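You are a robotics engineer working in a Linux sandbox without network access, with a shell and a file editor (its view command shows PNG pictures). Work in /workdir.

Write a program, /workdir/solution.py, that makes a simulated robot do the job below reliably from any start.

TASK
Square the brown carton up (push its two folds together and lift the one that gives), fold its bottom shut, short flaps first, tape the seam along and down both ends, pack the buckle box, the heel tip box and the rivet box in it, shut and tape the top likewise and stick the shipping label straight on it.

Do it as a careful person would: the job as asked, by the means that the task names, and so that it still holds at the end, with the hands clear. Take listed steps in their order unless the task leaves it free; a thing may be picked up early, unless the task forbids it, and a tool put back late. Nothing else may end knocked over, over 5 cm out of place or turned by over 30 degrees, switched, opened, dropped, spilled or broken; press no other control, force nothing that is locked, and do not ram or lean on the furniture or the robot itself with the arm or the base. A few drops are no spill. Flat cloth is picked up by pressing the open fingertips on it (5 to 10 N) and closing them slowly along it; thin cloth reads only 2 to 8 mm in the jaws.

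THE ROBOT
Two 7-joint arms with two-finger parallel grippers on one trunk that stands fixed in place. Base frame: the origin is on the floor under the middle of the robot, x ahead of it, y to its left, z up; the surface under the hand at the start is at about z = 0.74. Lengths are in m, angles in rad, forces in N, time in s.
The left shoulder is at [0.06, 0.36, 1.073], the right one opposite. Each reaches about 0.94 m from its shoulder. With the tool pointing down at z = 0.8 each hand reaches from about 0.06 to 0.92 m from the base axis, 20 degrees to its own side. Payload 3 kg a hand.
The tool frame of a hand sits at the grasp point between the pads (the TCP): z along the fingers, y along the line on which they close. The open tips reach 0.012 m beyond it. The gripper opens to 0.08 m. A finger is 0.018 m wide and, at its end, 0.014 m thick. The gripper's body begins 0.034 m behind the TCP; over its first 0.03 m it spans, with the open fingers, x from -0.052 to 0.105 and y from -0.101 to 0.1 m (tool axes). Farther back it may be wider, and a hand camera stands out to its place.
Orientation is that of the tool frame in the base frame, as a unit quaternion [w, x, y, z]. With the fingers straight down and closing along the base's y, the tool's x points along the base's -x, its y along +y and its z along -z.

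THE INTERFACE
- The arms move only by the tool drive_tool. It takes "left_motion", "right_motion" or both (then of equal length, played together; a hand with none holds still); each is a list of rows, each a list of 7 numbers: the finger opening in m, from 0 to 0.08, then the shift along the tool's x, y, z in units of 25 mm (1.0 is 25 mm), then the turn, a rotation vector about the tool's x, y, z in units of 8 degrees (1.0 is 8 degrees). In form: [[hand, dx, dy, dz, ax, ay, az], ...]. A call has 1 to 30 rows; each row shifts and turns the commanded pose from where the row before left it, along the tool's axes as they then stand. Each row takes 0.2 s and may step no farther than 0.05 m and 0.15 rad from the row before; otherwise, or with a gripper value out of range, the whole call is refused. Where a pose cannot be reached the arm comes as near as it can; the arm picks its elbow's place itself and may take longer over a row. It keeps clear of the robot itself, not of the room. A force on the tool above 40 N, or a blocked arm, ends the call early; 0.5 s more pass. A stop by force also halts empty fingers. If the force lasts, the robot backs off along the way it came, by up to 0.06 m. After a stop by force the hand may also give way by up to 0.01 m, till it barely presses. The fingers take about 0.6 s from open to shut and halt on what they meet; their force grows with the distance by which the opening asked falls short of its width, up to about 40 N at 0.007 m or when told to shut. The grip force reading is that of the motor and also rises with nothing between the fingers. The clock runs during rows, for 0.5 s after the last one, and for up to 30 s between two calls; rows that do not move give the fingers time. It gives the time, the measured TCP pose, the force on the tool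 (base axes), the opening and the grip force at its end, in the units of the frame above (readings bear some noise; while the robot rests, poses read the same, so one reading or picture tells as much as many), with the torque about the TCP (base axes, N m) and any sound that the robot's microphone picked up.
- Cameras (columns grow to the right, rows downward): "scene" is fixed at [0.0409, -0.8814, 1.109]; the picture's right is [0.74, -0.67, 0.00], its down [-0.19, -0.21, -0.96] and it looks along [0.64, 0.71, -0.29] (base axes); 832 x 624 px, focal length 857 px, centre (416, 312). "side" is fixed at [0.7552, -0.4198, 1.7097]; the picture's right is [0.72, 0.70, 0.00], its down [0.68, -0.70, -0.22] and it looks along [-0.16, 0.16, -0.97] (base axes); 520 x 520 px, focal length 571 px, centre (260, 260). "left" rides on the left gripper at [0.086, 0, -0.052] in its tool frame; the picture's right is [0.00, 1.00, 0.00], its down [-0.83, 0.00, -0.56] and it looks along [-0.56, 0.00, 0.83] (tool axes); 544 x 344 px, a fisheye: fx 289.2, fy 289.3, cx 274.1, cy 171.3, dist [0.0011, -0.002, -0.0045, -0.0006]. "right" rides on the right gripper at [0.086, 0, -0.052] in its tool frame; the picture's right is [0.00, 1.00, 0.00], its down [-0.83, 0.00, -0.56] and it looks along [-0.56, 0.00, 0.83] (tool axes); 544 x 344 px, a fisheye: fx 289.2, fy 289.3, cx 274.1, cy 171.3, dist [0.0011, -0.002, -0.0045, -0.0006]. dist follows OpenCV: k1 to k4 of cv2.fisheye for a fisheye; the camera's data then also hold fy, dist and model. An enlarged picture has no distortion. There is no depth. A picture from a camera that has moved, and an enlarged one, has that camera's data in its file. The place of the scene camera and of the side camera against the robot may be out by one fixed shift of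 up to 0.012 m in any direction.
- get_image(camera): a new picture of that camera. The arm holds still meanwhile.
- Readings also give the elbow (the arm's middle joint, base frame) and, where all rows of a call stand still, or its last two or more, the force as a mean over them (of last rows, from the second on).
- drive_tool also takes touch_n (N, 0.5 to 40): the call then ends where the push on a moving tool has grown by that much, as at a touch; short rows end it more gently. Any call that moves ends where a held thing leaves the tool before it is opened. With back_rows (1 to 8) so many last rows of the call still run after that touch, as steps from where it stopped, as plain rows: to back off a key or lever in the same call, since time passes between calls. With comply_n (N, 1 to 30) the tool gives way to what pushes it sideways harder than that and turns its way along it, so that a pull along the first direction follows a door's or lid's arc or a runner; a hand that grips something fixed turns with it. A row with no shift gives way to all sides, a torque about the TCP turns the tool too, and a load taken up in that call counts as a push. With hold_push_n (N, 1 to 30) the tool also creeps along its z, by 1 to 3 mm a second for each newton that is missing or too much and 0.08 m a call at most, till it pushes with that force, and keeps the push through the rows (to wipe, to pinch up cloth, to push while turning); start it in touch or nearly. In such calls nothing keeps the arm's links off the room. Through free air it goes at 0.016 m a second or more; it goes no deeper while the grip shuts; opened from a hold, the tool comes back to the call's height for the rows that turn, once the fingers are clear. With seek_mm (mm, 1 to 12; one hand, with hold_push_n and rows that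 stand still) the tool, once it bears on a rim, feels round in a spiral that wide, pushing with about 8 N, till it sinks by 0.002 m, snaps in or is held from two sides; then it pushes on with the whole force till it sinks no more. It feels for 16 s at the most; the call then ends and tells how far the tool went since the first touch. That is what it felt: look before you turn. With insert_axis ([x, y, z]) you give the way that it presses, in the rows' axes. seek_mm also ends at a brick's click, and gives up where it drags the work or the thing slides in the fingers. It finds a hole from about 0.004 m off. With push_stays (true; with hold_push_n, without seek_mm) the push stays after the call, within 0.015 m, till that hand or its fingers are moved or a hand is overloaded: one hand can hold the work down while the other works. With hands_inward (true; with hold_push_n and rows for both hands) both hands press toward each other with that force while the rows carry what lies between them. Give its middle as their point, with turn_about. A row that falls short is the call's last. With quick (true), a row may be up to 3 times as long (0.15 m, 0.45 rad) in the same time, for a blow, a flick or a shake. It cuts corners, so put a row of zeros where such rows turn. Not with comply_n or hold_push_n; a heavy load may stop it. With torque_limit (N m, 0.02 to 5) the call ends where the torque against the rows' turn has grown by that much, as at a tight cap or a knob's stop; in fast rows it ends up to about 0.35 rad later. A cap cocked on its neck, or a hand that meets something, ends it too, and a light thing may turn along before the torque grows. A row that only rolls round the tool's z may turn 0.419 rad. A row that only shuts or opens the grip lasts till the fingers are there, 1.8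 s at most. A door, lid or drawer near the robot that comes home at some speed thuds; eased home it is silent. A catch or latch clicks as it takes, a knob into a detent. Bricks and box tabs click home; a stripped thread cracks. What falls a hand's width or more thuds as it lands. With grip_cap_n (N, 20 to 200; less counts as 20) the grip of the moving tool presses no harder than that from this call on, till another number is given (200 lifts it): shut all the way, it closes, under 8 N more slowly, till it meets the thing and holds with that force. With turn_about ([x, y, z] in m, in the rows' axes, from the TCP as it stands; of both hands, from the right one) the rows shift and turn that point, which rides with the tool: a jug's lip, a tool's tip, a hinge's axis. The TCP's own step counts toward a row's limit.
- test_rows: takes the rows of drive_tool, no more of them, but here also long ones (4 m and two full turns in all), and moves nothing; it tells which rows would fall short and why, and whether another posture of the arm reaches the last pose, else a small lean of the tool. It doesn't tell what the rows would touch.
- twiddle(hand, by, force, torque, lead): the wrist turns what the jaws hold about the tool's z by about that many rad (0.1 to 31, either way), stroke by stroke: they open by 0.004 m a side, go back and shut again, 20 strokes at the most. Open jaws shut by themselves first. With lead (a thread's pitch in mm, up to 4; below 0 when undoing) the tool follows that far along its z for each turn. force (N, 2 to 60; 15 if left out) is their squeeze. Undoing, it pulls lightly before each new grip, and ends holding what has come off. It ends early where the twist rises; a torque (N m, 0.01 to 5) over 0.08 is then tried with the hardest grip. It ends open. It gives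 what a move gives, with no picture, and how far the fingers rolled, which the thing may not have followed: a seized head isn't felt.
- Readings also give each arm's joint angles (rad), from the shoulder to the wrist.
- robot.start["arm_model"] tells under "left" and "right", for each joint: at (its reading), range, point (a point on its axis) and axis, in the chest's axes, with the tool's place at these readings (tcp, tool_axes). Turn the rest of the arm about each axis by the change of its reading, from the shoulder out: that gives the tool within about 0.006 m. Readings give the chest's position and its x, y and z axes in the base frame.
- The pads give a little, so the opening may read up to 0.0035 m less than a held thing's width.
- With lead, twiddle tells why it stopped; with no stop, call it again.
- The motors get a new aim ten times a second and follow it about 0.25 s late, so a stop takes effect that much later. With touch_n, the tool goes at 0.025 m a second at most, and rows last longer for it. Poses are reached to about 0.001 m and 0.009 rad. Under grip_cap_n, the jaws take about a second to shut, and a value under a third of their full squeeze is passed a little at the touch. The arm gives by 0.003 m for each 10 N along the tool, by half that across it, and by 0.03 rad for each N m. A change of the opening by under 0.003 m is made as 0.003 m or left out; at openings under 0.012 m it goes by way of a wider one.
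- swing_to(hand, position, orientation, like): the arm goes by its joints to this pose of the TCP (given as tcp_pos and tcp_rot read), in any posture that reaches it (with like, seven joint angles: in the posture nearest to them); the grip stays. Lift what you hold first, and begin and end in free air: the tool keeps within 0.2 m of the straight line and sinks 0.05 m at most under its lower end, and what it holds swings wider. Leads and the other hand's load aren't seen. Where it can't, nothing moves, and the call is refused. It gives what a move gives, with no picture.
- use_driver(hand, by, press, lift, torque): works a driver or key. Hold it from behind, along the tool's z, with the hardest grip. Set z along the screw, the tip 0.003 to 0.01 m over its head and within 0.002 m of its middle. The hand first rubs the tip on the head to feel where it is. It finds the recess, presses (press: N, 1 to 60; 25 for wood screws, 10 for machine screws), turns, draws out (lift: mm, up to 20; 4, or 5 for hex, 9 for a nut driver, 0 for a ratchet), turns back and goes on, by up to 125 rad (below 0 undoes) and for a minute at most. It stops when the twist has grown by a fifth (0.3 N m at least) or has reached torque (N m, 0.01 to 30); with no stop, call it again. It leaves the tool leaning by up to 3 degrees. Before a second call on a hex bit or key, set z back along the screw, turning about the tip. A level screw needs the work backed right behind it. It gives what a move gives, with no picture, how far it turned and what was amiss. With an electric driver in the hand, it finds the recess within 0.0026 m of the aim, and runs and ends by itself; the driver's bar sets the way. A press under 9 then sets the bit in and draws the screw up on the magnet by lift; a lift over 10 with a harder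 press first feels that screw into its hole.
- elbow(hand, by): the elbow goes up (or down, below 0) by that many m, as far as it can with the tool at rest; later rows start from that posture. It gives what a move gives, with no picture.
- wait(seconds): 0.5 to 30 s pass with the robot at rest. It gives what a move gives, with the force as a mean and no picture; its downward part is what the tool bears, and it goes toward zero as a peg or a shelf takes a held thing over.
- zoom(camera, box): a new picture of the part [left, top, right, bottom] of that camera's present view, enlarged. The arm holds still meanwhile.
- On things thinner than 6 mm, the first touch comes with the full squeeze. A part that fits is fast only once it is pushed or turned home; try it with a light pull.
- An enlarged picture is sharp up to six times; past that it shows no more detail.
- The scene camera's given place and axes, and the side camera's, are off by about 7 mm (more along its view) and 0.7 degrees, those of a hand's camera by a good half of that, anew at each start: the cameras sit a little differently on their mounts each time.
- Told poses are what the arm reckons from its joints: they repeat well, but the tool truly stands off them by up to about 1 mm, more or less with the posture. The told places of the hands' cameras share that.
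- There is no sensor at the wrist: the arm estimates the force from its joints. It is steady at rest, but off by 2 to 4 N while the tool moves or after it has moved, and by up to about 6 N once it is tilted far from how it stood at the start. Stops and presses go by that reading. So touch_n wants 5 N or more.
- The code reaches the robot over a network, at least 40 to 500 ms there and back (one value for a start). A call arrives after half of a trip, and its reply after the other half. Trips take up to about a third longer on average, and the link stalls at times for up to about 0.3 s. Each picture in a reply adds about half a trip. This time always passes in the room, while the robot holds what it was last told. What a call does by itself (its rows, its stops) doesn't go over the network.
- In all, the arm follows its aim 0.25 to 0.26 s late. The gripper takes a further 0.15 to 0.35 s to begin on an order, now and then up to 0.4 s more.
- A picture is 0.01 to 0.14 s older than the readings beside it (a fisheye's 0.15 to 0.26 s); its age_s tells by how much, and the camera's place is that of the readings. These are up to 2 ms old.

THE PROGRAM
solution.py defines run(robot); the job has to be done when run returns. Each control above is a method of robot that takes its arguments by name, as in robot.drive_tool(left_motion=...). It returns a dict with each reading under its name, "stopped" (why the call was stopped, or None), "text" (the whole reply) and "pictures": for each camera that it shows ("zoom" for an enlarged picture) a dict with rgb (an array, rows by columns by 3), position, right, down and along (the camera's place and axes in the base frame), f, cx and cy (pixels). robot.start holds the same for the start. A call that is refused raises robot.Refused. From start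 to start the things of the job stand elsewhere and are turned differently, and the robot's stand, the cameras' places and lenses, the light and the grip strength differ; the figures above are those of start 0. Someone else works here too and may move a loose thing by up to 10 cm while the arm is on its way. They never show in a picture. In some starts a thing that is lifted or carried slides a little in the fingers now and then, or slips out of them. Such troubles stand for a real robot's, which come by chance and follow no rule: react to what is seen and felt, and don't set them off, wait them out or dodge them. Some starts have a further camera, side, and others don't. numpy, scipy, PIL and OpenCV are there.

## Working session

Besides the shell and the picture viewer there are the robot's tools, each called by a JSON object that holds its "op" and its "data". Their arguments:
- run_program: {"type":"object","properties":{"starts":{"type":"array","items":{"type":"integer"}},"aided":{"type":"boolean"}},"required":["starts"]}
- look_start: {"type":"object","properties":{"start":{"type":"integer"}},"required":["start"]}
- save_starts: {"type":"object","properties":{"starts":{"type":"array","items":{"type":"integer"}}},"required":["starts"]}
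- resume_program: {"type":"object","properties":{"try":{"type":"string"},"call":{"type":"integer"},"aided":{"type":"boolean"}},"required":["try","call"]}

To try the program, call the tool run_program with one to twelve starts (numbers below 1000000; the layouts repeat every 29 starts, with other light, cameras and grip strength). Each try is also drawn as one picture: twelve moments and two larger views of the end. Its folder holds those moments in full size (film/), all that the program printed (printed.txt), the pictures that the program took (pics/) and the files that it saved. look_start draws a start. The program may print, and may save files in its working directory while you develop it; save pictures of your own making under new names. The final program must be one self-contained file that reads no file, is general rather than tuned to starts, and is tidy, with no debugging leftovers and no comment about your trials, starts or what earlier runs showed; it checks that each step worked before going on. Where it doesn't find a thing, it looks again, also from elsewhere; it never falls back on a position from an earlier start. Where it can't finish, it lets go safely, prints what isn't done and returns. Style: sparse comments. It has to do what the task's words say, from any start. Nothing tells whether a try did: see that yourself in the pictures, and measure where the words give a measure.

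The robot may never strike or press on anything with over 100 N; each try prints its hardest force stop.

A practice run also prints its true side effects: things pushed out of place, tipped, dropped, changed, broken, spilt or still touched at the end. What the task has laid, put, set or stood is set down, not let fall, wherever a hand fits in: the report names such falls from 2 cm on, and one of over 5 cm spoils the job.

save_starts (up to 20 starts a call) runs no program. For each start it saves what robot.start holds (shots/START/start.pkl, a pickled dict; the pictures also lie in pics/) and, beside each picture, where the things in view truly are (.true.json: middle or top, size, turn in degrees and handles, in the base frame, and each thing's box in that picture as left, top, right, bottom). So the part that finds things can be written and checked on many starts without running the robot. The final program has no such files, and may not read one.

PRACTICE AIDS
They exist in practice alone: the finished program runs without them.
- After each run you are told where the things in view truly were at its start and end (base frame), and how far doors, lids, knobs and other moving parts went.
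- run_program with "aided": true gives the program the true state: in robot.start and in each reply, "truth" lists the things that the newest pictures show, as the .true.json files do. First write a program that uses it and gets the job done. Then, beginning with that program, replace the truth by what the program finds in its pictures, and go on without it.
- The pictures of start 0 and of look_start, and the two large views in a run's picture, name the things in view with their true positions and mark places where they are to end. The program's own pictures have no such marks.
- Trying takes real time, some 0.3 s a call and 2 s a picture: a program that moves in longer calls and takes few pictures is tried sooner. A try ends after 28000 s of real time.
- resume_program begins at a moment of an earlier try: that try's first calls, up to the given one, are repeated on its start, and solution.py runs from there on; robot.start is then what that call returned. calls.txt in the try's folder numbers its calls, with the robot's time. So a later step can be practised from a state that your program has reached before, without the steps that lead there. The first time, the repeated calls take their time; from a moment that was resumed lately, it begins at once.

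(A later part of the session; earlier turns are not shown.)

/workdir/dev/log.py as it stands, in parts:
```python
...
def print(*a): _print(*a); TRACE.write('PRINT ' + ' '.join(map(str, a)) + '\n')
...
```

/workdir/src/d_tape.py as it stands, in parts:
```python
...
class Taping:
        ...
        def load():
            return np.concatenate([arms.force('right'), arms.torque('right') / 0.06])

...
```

View /workdir/runs/090_start112/film.png

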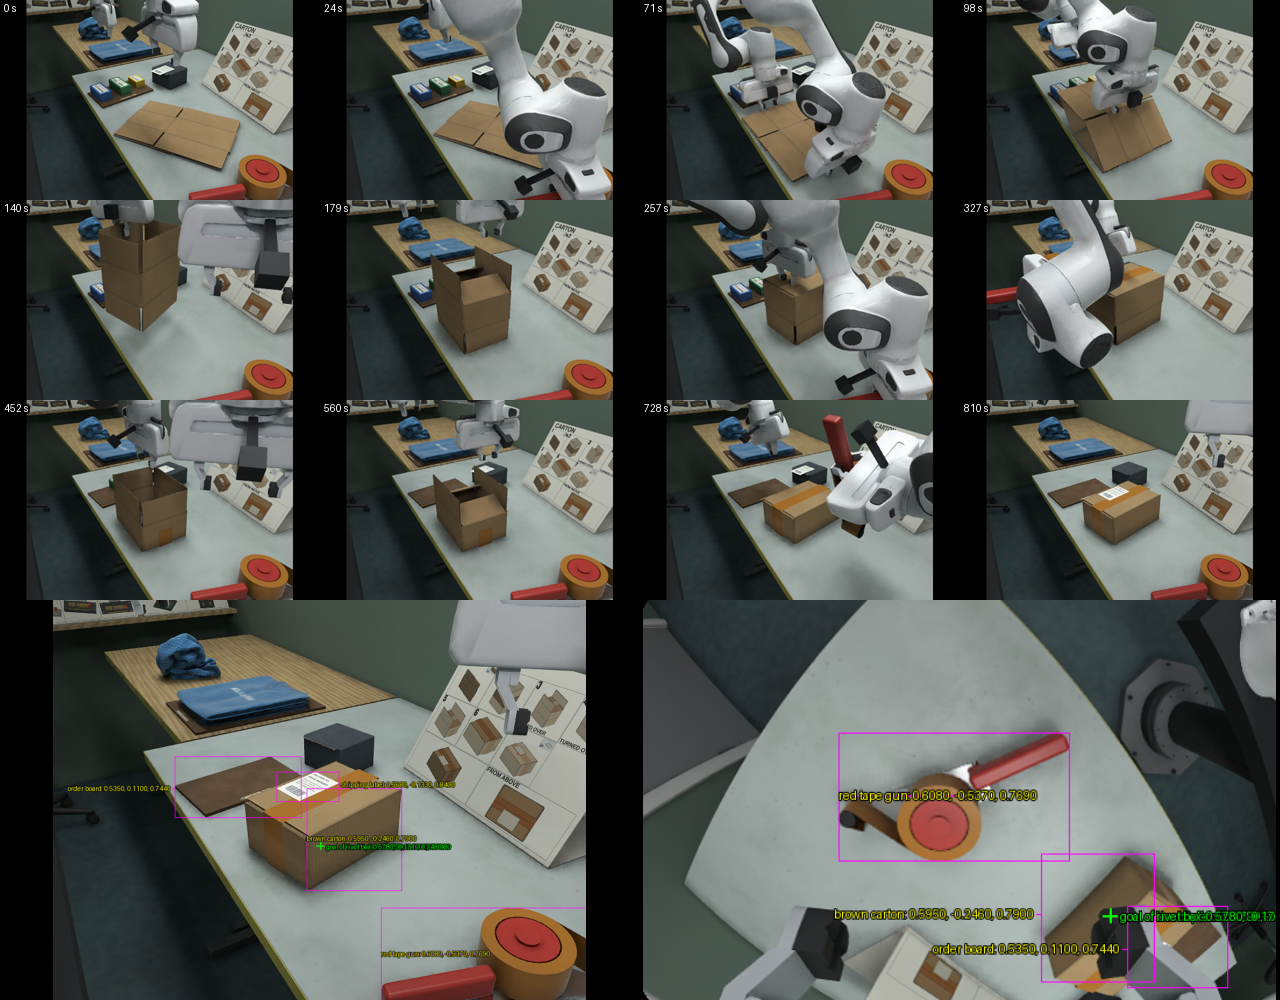

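```bash
cd /workdir; cat src/d_tape.py; cat src/g_shut.py
```

```text
# ---------------------------------------------------------------- one pass of tape

class Taping:
    """The right hand takes the tape gun over the carton, from the far end to the near one, while the left holds it."""

    def __init__(self, arms, box):
        self.arms, self.box = arms, box
        self.along, self.across = box.along, box.across
        self.lever = ROLLER - GRIP

    def axes(self, tilt):
        nose = self.along * cos(tilt) - Z * sin(tilt)
        return np.column_stack([nose, np.cross(nose, self.across), -self.across])

    def give(self, tilt, normal):
        """How far the roller gives way for each newton, as wrist and jaws yield most across the handle."""
        lever = unit(self.axes(tilt) @ self.lever)
        return 0.00185 * normal - 0.0015 * lever * (lever @ normal)

    def on(self, point, tilt, normal=Z, force=0.0, step=0.005):
        """The gun with its handle tilted up from the seam and its roller pushed on a point."""
        axes = self.axes(tilt)
        roller = point + normal * ROLLER_RADIUS - self.give(tilt, normal) * force
        return Pose(roller - axes @ self.lever, axes @ DOWN, None, step, DOWN @ self.lever)

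    def go(self, *way):
        self.arms.one('right', *way)

    def roller(self):
        p, R = self.arms.pose('right')
        return p + R @ DOWN @ self.lever

    def feel(self, point, tilt, normal, least=3):
        """Feels for a face with the roller, by force and torque or the jaws' give, and returns where it is."""
        arms = self.arms

        def load():
            return np.concatenate([arms.force('right'), arms.torque('right') / 0.06])

        self.go(self.on(point + normal * 0.006, tilt, normal, step=0.003), *STILL)
        free, width = load(), arms.width('right')
        newton = np.concatenate([normal, np.cross(self.roller() - arms.pose('right')[0], normal) / 0.06])
        for depth in np.arange(-0.002, 0.022, 0.0015):
            self.go(self.on(point - normal * depth, tilt, normal, step=0.003), *STILL)
            push = (load() - free) @ newton / (newton @ newton)
            if push > least or arms.width('right') > width + 0.0004:
                return point - normal * (depth - max(push, least) * self.give(tilt, normal) @ normal)
        raise Trouble('the roller did not meet the carton')

    def straighten(self):
        """Hangs the gun nose down and pushes it against the carton's side, which undoes any droop in the jaws."""
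        side = self.box.point(0.075, TABLE - GUN_LEVEL - SHORT - BOARD, 0.005)
        way = ((0.11, 0.04, 0.03), (0.1, 0, 0.03), (0.01, 0, 0.015), (-0.003, 0, 0.004), (-0.003, 0, 0.004),
               (0.01, 0, 0.01))
        self.go(Pose(at(self.arms.aim['right'].p, 0.96), step=0.02),
                *(self.on(side - self.across * gap + Z * up, 92, self.along, step=step) for gap, up, step in way))

    def far_end(self):
        """Rolls the tape up the far end, till it is heard to come off the roll. Returns where that corner was felt.

        Weak jaws press with the gun's weight leaning over the carton, and wring the handle more and more on the way."""
        along, weak = self.along, np.interp(self.arms.reply['right_grasp_force'], (23, 30), (1, 0))
        tilt, wring = 92 - 19 * weak, 13 * weak
        far = self.box.point(LONG + BOARD, 0, TOP)
        clear = far + along * 0.008 - Z * TAB
        self.go(self.on(far + along * 0.012 - self.across * 0.113 - Z * 0.02, 92, along, step=0.02),
                self.on(clear + along * 0.008, 92, along, step=0.02), self.on(clear, tilt, along, step=0.004), *STILL)
        sag = clear + along * ROLLER_RADIUS - self.roller()
        far = self.feel(far + sag - Z * TAB, tilt, along) + Z * TAB
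        for force in (6.5, 8.5, 10.5):
            foot, top = self.on(far - Z * TAB, tilt, along, force, 0.002), self.on(far, tilt - wring / 2, along, force)
            self.lever = self.lever + X * CREEP * wring
            self.go(foot, top._replace(R=rot(self.across, wring) @ top.R), self.on(far, tilt - wring / 2, along, 3),
                    self.on(far + Z * 0.003, tilt, unit(along + Z)))
            if self.arms.heard('rip'):
                return far
            self.go(self.on(far + along * 0.004, tilt, along), self.on(far + along * 0.004 - Z * TAB, tilt, along))
        raise Trouble('the tape did not take on the far end')

    def onto_seam(self, far):
        """Comes down behind the far corner, where the long flaps begin, and starts along the seam."""
        first = far - self.along * 0.011
        self.go(self.on(first + Z * 0.012, 84))
        self.lever = self.lever + X * (self.feel(first + Z * 0.003, 84, Z, 5)[2] - far[2])
        self.go(self.on(first, 84, Z, 9, 0.002), self.on(far - self.along * 0.065, 100, Z, 8))
        if self.arms.force('right') @ self.along > 8 or self.arms.width('right') > 0.025:
            raise Trouble('the roller is caught')

    def near_end(self, near):
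        """Rolls the tape down the near end with the handle almost level, where the jaws bear the push best."""
        out = -self.along
        first = near - Z * 0.006
        self.go(self.on(near, 42, Z, 6.5), self.on(near, 42, unit(Z + out), 1), self.on(near + out * 0.003, 42, out),
                self.on(first + out * 0.008, 8, out, step=0.012))
        first = self.feel(first, 8, out)
        end = at(first, near[2] - TAB)
        self.go(self.on(first, 8, out, 7, 0.002), self.on(end + Z * 0.003, 8, out, 10, 0.004))
        return end

    def cut(self, end):
        self.go(self.on(end, 45, -self.along, 2, 0.012))
        for force in np.arange(4, 11, 1.5):
            self.go(self.on(end, 58, -self.along, force, 0.004), Pose())
            if self.arms.heard('snap'):
                return

    def run(self):
        arms, along, across = self.arms, self.along, self.across
        self.straighten()
        far = self.far_end()
        self.onto_seam(far)
        near = far - along * 2 * (LONG + BOARD)
        arms.one('left', arms.shifted('left', Z * 0.03, step=0.01), arms.shifted('left', Z * 0.08 + across * 0.2))
        self.go(self.on(near + along * 0.09, 75, Z, 8), self.on(near + along * 0.022, 42, Z, 6.5))
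        press = Pose(self.box.point(0.01, 0.045, TOP + 0.01), tool(-Z * cos(20) - across * sin(20), -along), 0.0)
        arms.one('left', press._replace(p=press.p + Z * 0.05 + across * 0.12), Pose(press.p + Z * 0.018),
                 press._replace(step=0.004))
        arms.bear(20, left=-Z)
        end = self.near_end(near)
        self.cut(end)
        self.go(self.on(end - along * 0.022, 58, -along, step=0.008),
                self.on(end - along * 0.022 + Z * 0.015 - across * 0.15, 58, -along, step=0.02))
        arms.one('left', arms.shifted('left', Z * 0.03, step=0.01), arms.shifted('left', Z * 0.11 + across * 0.12))
        self.go(self.on(far - along * 0.16 + Z * 0.02 - across * 0.25, 62, step=0.025))


    # ---- folding

    def fit_carton(self, views):
        """Fits the standing carton, first as it should be, then anywhere near and with its flaps at other stages."""
        shape = standing(self.level, self.lower)
        fits = [fit(views, shape, brown, vec(*self.place, 90, *self.flaps * 2), CARTON_SPREAD, WIDE)]
        for flaps in (self.flaps, (0, 0), (0, 65), (40, 85), (90, 90)):
            if max(f.match for f in fits) > 0.75:
                break
            guess = search(views, shape, brown, vec(*self.place, 90, *flaps * 2), 0.14, np.arange(-45, 135, 10), 0.02)
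            fits.append(fit(views, shape, brown, guess, CARTON_SPREAD, WIDE))
        return max(fits, key=lambda f: f.match)

    def find_carton(self, hands=SIDE):
        for azimuth, distance in ((70, 0.36), (35, 0.42), (100, 0.4)):
            self.views = self.look_from_sides(at(self.place, self.level + 0.02), azimuth, distance, hands=hands)
            found = self.fit_carton(self.views)
            if found.match > 0.6:
                self.place = found.values[:3]
                return Carton(found.values, self.level)
        raise Trouble('the carton was not found')

    def turn_carton(self, box, goal):
        """Slides the carton to a place and turns it on the way, by one of its long flaps."""
        arms = self.arms
        out, lean = -box.across, np.clip(box.long_flaps[0] - 8, 0, 35)
        up, face = flap_axes(out, lean)
        off = sin(box.long_flaps[0] - lean)
        hold = Pose(box.hinge('long', out) + up * 0.053 - face * 0.034 * off, tool(-up, -box.along),
                    0.03 + 0.06 * abs(off))
        arms.move(left=self.parked('left'), right=hold._replace(p=hold.p + up * 0.09))
        arms.one('right', hold._replace(step=0.02))
        if arms.pinch('right', 200) < 0.001:
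            raise Trouble('the flap was missed')
        start = at(box.middle, box.yaw)
        between = np.linspace(start, goal, 3 + int(abs(goal[2] - box.yaw) / 12))[1:-1]
        way = [start, *(cleared(self.fixtures, place, (LONG, SHORT), 0.02) for place in between), goal]
        arms.one('right', *(carried(hold, box.middle, at(place, self.level + 0.002), rot(Z, place[2] - box.yaw), 0.007)
                            for place in way))
        arms.one('right', Pose(w=hold.w))
        arms.one('right', arms.shifted('right', arms.aim['right'].R[:, 2] * -0.05, step=0.02))
        self.place = goal

    def push_flaps(self, box, on_flap, axis, deepest):
        """Both hands fold a pair of flaps far in and keep them there a while, so that they spring back less."""
        arms = self.arms

        def way(hand, angles, gap=0.0):
            return [on_flap(box, axis * SIDE[hand], angle, gap) for angle in angles]

        def near(hand):
            pose, = way(hand, [0], 0.04)
            return [pose._replace(p=pose.p + Z * 0.08), *way(hand, [0], 0.015)]

        arms.both(near)
        arms.both(lambda hand: way(hand, steps(-10, deepest, 4.3)))
        arms.wait(8)
        arms.both(lambda hand: way(hand, steps(deepest, 0.43 * deepest, 6)))
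        arms.both(lambda hand: arms.shifted(hand, Z * 0.08 + axis * SIDE[hand] * 0.1))

    def fold_short_flaps(self, box):
        self.push_flaps(box, on_short_flap, box.along, 115)
        self.flaps = (0, 65)

    def refold_long_flaps(self, box):
        self.push_flaps(box, on_long_flap, box.across, 88)

    def fold_long_flaps(self, box):
        """The right hand keeps the short flaps down till the left has the first long flap over them."""
        arms = self.arms
        along, across = box.along, box.across
        hinge = box.hinge('long', across)
        hold = Pose(hinge + Z * 0.055 - along * 0.097, tool(along, Z), 0.03)
        press = Pose(box.point(0, -0.04, HINGE['short'] + 0.011), tool(-Z, -across), 0.08)

        def rolled(angle):
            return carried(hold, hinge, hinge, rot(along, angle), 0.004)

        p, R = rolled(box.long_flaps[1])[:2]
        arms.move(left=[Pose(p - along * 0.04 + across * 0.05 + Z * 0.12, R, hold.w), Pose(p - along * 0.04)],
                  right=press._replace(p=press.p + Z * 0.13))
        arms.one('right', Pose(press.p + Z * 0.045), press._replace(step=0.006))
        arms.one('left', Pose(p, step=0.01))
        if arms.pinch('left', 40) < 0.001:
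            raise Trouble('the flap was missed')
        arms.one('left', rolled(40))
        arms.one('right', Pose(press.p + Z * 0.04, step=0.01), Pose(press.p + Z * 0.13))
        arms.one('left', rolled(68))
        near = on_long_flap(box, -across, 0, 0.04)
        arms.one('right', near._replace(p=near.p + Z * 0.08), on_long_flap(box, -across, 0, 0.015),
                 *(on_long_flap(box, -across, angle) for angle in steps(-10, 90, 3)))
        self.flaps = (40, 85)
        arms.wait(3)
        arms.one('right', *(on_long_flap(box, -across, angle) for angle in steps(90, 40, 5)))
        arms.one('right', arms.shifted('right', Z * 0.1 - across * 0.15))
        arms.one('left', rolled(40), Pose(w=0.025), Pose(), Pose())
        arms.one('left', arms.shifted('left', flap_axes(across, 40)[0] * 0.04 - along * 0.01, step=0.01))
        arms.one('left', arms.shifted('left', Z * 0.1))

    def fold_flaps(self):
        """Does whatever the carton still needs till it stands ready for taping, its long flaps over the short ones."""
        for tries in range(14):
            box = self.find_carton()
            goal, (least, most) = self.taping_spot(), sorted(box.long_flaps)
            if least > 68:
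                return box
            if least < 28 and min(box.short_flaps) < 45:
                goal = self.spot(0.09, 0.125) + 90 * Z
                step, ready = self.fold_short_flaps, is_near(self.place, goal, 0.1, 8)
            elif most < 30:
                step, ready = self.fold_long_flaps, is_near(self.place, goal, 0.008, 3)
            else:
                step, ready = self.refold_long_flaps, is_near(self.place, goal, 0.012, 5) or tries > 10
                if ready and least > max(28, most - 17):
                    return box
            if ready:
                self.attempt(step, box)
            else:
                self.attempt(self.turn_carton, box, goal)
        raise Trouble('the flaps would not fold')

    # ---- taping

    def hold_shut(self, box):
        arms = self.arms
        first = on_both_long_flaps(box, 30)
        arms.move(left=first._replace(p=first.p + Z * 0.05), right=self.parked('right'))
        arms.one('left', first._replace(p=first.p + Z * 0.02), *(on_both_long_flaps(box, a) for a in steps(30, 90, 5)),
                 on_both_long_flaps(box, 90, 0.006)._replace(step=0.003))
        arms.bear(12, left=-Z)

    def tape_once(self, box):
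        self.hold_shut(box)
        self.take_gun()
        self.arms.bear(16, left=-Z)
        Taping(self.arms, box).run()
        self.flaps = (90, 90)
        self.put_gun(self.lifted_from['tape gun'], 0.2)

    def is_taped(self, box):
        """Whether tape, told from the card beside it by its tint, runs along the seam and down both ends."""
        near, far = (box.point(end * (LONG + BOARD), 0, TOP) for end in (-1, 1))
        views = self.look(left=view_of('left', near, 0.34, box.yaw - 58, 48),
                          right=view_of('right', far, 0.36, box.yaw + 120, 48))
        line = (-0.003, 0, 0.003)

        def taped(view, point, run):
            def tint(aside):
                patch = [point + box.across * (aside + u) + run * v for u in line for v in line]
                return vec(view.mean(view.warm, patch), view.mean(view.sunny, patch))
            return min(np.abs(tint(0.011 * side) - tint(0.045 * side)).sum() for side in (-1, 1)) > 0.04

        seam = [any(taped(view, box.point(u, 0, TOP), box.along) for view in views)
                for u in np.linspace(-0.09, 0.09, 10)]
        tabs = [np.mean([taped(view, end - Z * down, Z) for down in (0.014, 0.022, 0.03, 0.038)]) > 0.7
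                for view, end in zip(views, (near, far))]
        return all(seam + tabs)

    def tape_shut(self):
        for done in range(7):
            box = self.fold_flaps()
            if min(box.long_flaps) > 72 and self.is_taped(box):
                return
            if done < 6 and not self.attempt(self.tape_once, box):
                self.return_gun()
        raise Trouble('the tape would not stick')
```

```bash
cd /workdir; head -5 runs/090_start112/calls.txt; grep -n get_image runs/090_start112/calls.txt | wc -l; ls runs/090_start112/pics | grep png | tr '\n' ' '; cat runs/090_start112/pics/472_right.json; cat src/h_pack.py
```

```text
1 1.8 s drive_tool
2 1.8 s get_image
3 2.1 s get_image
4 3.7 s drive_tool
5 3.8 s get_image
93
000_left.png 000_right.png 000_scene.png 000_side.png 002_left.png 003_right.png 005_left.png 006_right.png 009_left.png 010_right.png 012_right.png 015_right.png 028_left.png 029_right.png 037_left.png 038_right.png 041_left.png 042_right.png 047_left.png 048_right.png 051_left.png 052_right.png 074_left.png 075_right.png 078_left.png 079_right.png 087_left.png 088_right.png 102_left.png 103_right.png 105_left.png 106_right.png 115_left.png 116_right.png 128_left.png 129_right.png 150_left.png 151_right.png 153_left.png 154_right.png 159_right.png 161_right.png 218_left.png 219_right.png 221_left.png 222_right.png 224_left.png 225_right.png 233_left.png 234_right.png 245_left.png 246_right.png 248_left.png 249_right.png 252_right.png 256_left.png 258_left.png 266_left.png 272_left.png 273_right.png 276_right.png 279_left.png 281_left.png 290_left.png 295_left.png 296_right.png 299_right.png 302_left.png 304_left.png 313_left.png 318_left.png 319_right.png 322_right.png 325_left.png 326_right.png 333_left.png 334_right.png 345_left.png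 346_right.png 366_left.png 367_right.png 370_left.png 371_right.png 375_right.png 377_right.png 429_left.png 430_right.png 432_left.png 433_right.png 436_left.png 442_right.png 461_left.png 462_right.png 466_right.png 468_right.png 470_right.png 472_right.png {"position": [0.4903, -0.6549, 1.1784], "right": [-0.7181, 0.696, 0.0027], "down": [0.6447, 0.6636, 0.3794], "along": [0.2623, 0.2742, -0.9252], "f": 289.2, "cx": 274.1, "cy": 171.3, "fy": 289.3, "dist": [0.0011, -0.002, -0.0045, -0.0006], "model": "fisheye", "age_s": 0.212}    # ---- packing

    def release_pose(self, hand, offset):
        """As low in the carton as the hand goes between the flaps, leaning toward the shoulder where reach asks it."""
        box = Carton(vec(*self.place, 90, 0, 0, 0, 0), self.level)
        above = first_reached(hand, [Pose(box.point(offset, 0, HINGE['long'] + FLAP + 0.061 + 0.075 * sin(lean)),
                                          rot(box.across, lean * SIDE[hand]) @ tool(-Z, box.across))
                                     for lean in range(0, 31, 3)])
        return above._replace(p=above.p - Z * 0.09)

    def is_over_carton(self, hand, box):
        view = self.view(hand, [block(Z * box.size[2] / 2, box.size / 2 + 0.008)])
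        expected = vec(*self.place, 90, 0, 0, 0, 0)
        found = fit([view], standing(self.level, self.lower), brown, expected, CARTON_SPREAD, WIDE)
        return found.match > 0.72 and span(found.values, self.place) < 0.008

    def put_in(self, name, offset):
        arms = self.arms
        hand, idle = ('left', 'right') if self.place[1] > -0.25 else ('right', 'left')
        aside = self.parked(idle, 0.4 if idle == 'right' else 0.7)
        self.rise(1.0)
        arms.one(idle, aside)
        box, _ = self.pick(hand, self.tray, [Box(name, side, hand, self.tray, self.feeder) for side in (False, True)])
        arms.one(hand, Pose(at(arms.aim[hand].p, 0.99), step=0.03))
        for looks in range(3):
            low = self.release_pose(hand, offset)
            arms.one(hand, low._replace(p=low.p + Z * 0.1, step=0.03), Pose())
            if looks == 2 or self.is_over_carton(hand, box):
                break
            arms.one(hand, self.parked(hand, 0.4))
            self.find_carton([idle])
            arms.one(idle, aside)
        arms.one(hand, low._replace(step=0.015))
        arms.one(hand, Pose(w=arms.width(hand) + 0.008))
        arms.one(hand, Pose(low.p + Z * 0.1))

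    def filled(self):
        """The share of the carton's floor that is covered by boxes."""
        box = self.find_carton()
        self.arms.one('left', self.parked('left'))
        view, = self.look(right=view_of('right', box.point(), 0.3, box.yaw - 90, 85))
        floor = [box.point(u, v, -0.01) for u in np.linspace(-0.1, 0.1, 60) for v in np.linspace(-0.07, 0.07, 40)]
        return view.mean(goods(view), floor)

    def pack(self):
        share = self.filled()
        for name, offset in zip(BOXES, (0.0, 0.056, -0.056)):
            enough = share + 0.035
            for _ in range(4):
                self.attempt(self.put_in, name, offset)
                share = self.filled()
                if share > enough:
                    break
            else:
                raise Trouble(f'the {name} could not be packed')

    # ---- labelling

    def find_label(self):
        shape = slab(LABEL, LABEL_LEVEL)
        near = self.feeder - heading(self.feeder[2]) * 0.038
        self.rise(0.98, 'left')
        for azimuth, distance in ((0, 0.22), (-25, 0.26), (25, 0.26)):
            views = self.look(left=view_of('left', at(near, LABEL_LEVEL), distance, near[2] + azimuth, 50))
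            found = locate(views, shape, paper, near, 0.04, near[2] + np.arange(-15, 16, 5), 0.005)
            if found.match > 0.5:
                return found.values
        return None

    def take_label(self, place):
        arms, ahead = self.arms, heading(place[2])
        tip = at(place, LABEL_LEVEL) - ahead * (LABEL[0] / 2 - 0.01)
        arms.one('left', label_grip(tip - ahead * 0.04 + Z * 0.1, ahead, 40, 0.03),
                 label_grip(tip - ahead * 0.04, ahead, 40), label_grip(tip, ahead, 40, step=0.008))
        arms.pinch('left', 20)
        arms.one('left', label_grip(tip - ahead * 0.01 + Z * 0.02, ahead, 40, step=0.005),
                 label_grip(tip - ahead * 0.05 + Z * 0.15, ahead, 40, step=0.015))

    def lay_label(self, box):
        """Lowers the label on a long flap, free end first. The upper finger pins it before the lower one leaves."""
        arms, along, across = self.arms, box.along, box.across
        middle = box.point(0, 0.039, TOP)
        end, free = middle + along * LABEL[0] / 2, LABEL[0] - 0.011
        above = first_reached('left', [Pose(middle + Z * 0.04, rot(along, -lean) @ tool(-Z, across))
                                       for lean in range(0, 25, 4)])
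        lean = rotvec(above.R @ tool(-Z, across).T)

        def held(angle, up=0.0, step=0.004):
            tip = end + free * (Z * sin(angle) - along * cos(angle)) + Z * up
            return label_grip(tip, along, np.interp(angle, (10, 46), (52, 40)), step=step)

        def straddling(f):
            R, opening = turned(lean * f) @ label_grip(end, along, 52 + 38 * f).R, 0.012 + 0.04 * f
            return Pose(end - along * free + Z * 0.013 + R @ vec(0, opening / 2, -TIP), R, opening, 0.006)

        arms.one('left', held(46, 0.06, 0.025), held(46, 0.006, 0.01), held(46, -0.001, 0.002),
                 *map(held, steps(46, 10, 3)))
        arms.one('left', Pose(w=0.012))
        arms.one('left', *map(straddling, np.linspace(0, 1, 8)))
        arms.one('left', arms.shifted('left', Z * -0.012, step=0.004))
        arms.bear(9, left=-Z)
        arms.one('left', Pose(w=0.075), Pose(), arms.shifted('left', Z * 0.03, step=0.006))
        for opening in (0.025, 0.06):
            arms.one('left', above._replace(w=opening), *STILL, Pose(middle + Z * 0.0125, step=0.006))
            arms.bear(9, left=-Z)
            arms.one('left', above._replace(step=0.01))

    def stick_label(self):
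        self.arms.one('right', self.parked('right'))
        for _ in range(4):
            place = self.find_label()
            if place is None:
                break
            self.attempt(self.move_label, place)
            box = self.find_carton()
            found = locate(self.views, slab(LABEL, box.point(up=TOP)[2]), bare,
                           box.point(0, 0.039), 0.04, box.yaw + np.arange(-20, 21, 5), 0.005)
            if found.match > 0.6:
                if abs(found.values[2] - box.yaw) > 6:
                    raise Trouble('the label sits askew')
                return
        raise Trouble('the label is neither on the carton nor in its feeder')

    def move_label(self, place):
        self.take_label(place)
        self.lay_label(self.find_carton(['right']))

    # ---- going through it

    def stages(self):
        return [('finding the things', self.survey),
                ('squaring the carton up', self.square_up),
                ('standing it bottom up', self.stand_up),
                ('folding the bottom', self.fold_flaps),
                ('taping the bottom', self.tape_shut),
                ('turning it over', self.turn_over),
                ('packing', self.pack),
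                ('folding the top', self.fold_flaps),
                ('taping the top', self.tape_shut),
                ('labelling', self.stick_label),
                ('putting the tape gun back', self.return_gun)]


def run(robot):
    job = Job(robot)
    stages = job.stages()
    try:
        while stages:
            stages[0][1]()
            stages.pop(0)
    except (Trouble, robot.Refused) as trouble:
        print(f'Stopped: {trouble}. Not done:', ', '.join(name for name, _ in stages))
        for ending in (job.let_go, job.return_gun):
            with suppress(Trouble, robot.Refused):
                ending()
```

```bash
cd /workdir; cat > tools/ends.py <<'EOF'
# ends.py RUN out.png [starts...] : tape ends (bottom near/far, top near/far) and the last frame of each try
import sys,glob,json,os,numpy as np
from PIL import Image,ImageDraw
run,out=sys.argv[1:3]; only=sys.argv[3:]
rows=[]
for d in sorted(glob.glob(f'/workdir/runs/{run}_start*')):
    if only and d.split('start')[1] not in only: continue
    P=sorted(glob.glob(d+'/pics/*_left.json')+glob.glob(d+'/pics/*_right.json'))
    J=[json.load(open(p)) for p in P]; pairs=[]
    for i in range(len(P)-1):
        a,b=J[i],J[i+1]
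        if P[i].endswith('left.json') and P[i+1].endswith('right.json') and abs(a['along'][2]+0.743)<0.02 and abs(b['along'][2]+0.743)<0.02 and a['along'][0]>0.3 and b['along'][0]<0: pairs.append((P[i],P[i+1],a['position'][2]))
    ims=[]
    for a,b,z in pairs:
        for p in (a,b): ims.append(Image.open(p[:-4]+'png').convert('RGB').crop((274-90,171-70,274+90,171+65)).resize((240,180),Image.LANCZOS))
    last=Image.open(sorted(glob.glob(d+'/film/*.png'))[-1]).convert('RGB'); ims.append(last.resize((240,180),Image.LANCZOS))
    rows.append((d.split('/')[-1],ims)); print(rows[-1][0],[os.path.basename(p[0])[:3] for p in pairs])
W=max(len(r[1]) for r in rows); M=Image.new('RGB',(240*W,180*len(rows))); D=ImageDraw.Draw(M)
for j,(n,ims) in enumerate(rows):
    for i,im in enumerate(ims): M.paste(im,(240*i,180*j))
    D.text((2,180*j+2),n,fill=(255,255,0))
M.save(out)
EOF
cat runs/090_start112/pics/221_left.json; echo; cat runs/090_start112/pics/222_right.json; echo; python3 tools/ends.py 090 pics/e090a.png 112 113 114 115 116 117; python3 tools/ends.py 090 pics/e090b.png 118 119 120 121 122 123
```

```text
{"position": [0.3191, -0.0363, 1.166], "right": [0.7186, 0.6954, 0.0016], "down": [0.5167, -0.5355, 0.668], "along": [0.4654, -0.4791, -0.7442], "f": 289.2, "cx": 274.1, "cy": 171.3, "fy": 289.3, "dist": [0.0011, -0.002, -0.0045, -0.0006], "model": "fisheye", "age_s": 0.213}
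{"position": [0.8207, -0.3358, 1.1769], "right": [-0.8091, -0.5876, -0.0006], "down": [-0.4461, 0.6136, 0.6515], "along": [-0.3824, 0.5274, -0.7586], "f": 289.2, "cx": 274.1, "cy": 171.3, "fy": 289.3, "dist": [0.0011, -0.002, -0.0045, -0.0006], "model": "fisheye", "age_s": 0.199}
090_start112 ['221', '432']
090_start113 ['212', '428']
090_start114 ['217', '431']
090_start115 ['203', '424']
090_start116 ['204', '421']
090_start117 ['222', '440']
090_start118 ['228', '440']
090_start119 ['227', '440']
090_start120 ['229', '446']
090_start121 ['214', '426']
090_start122 ['206', '431']
090_start123 ['202', '418']
```

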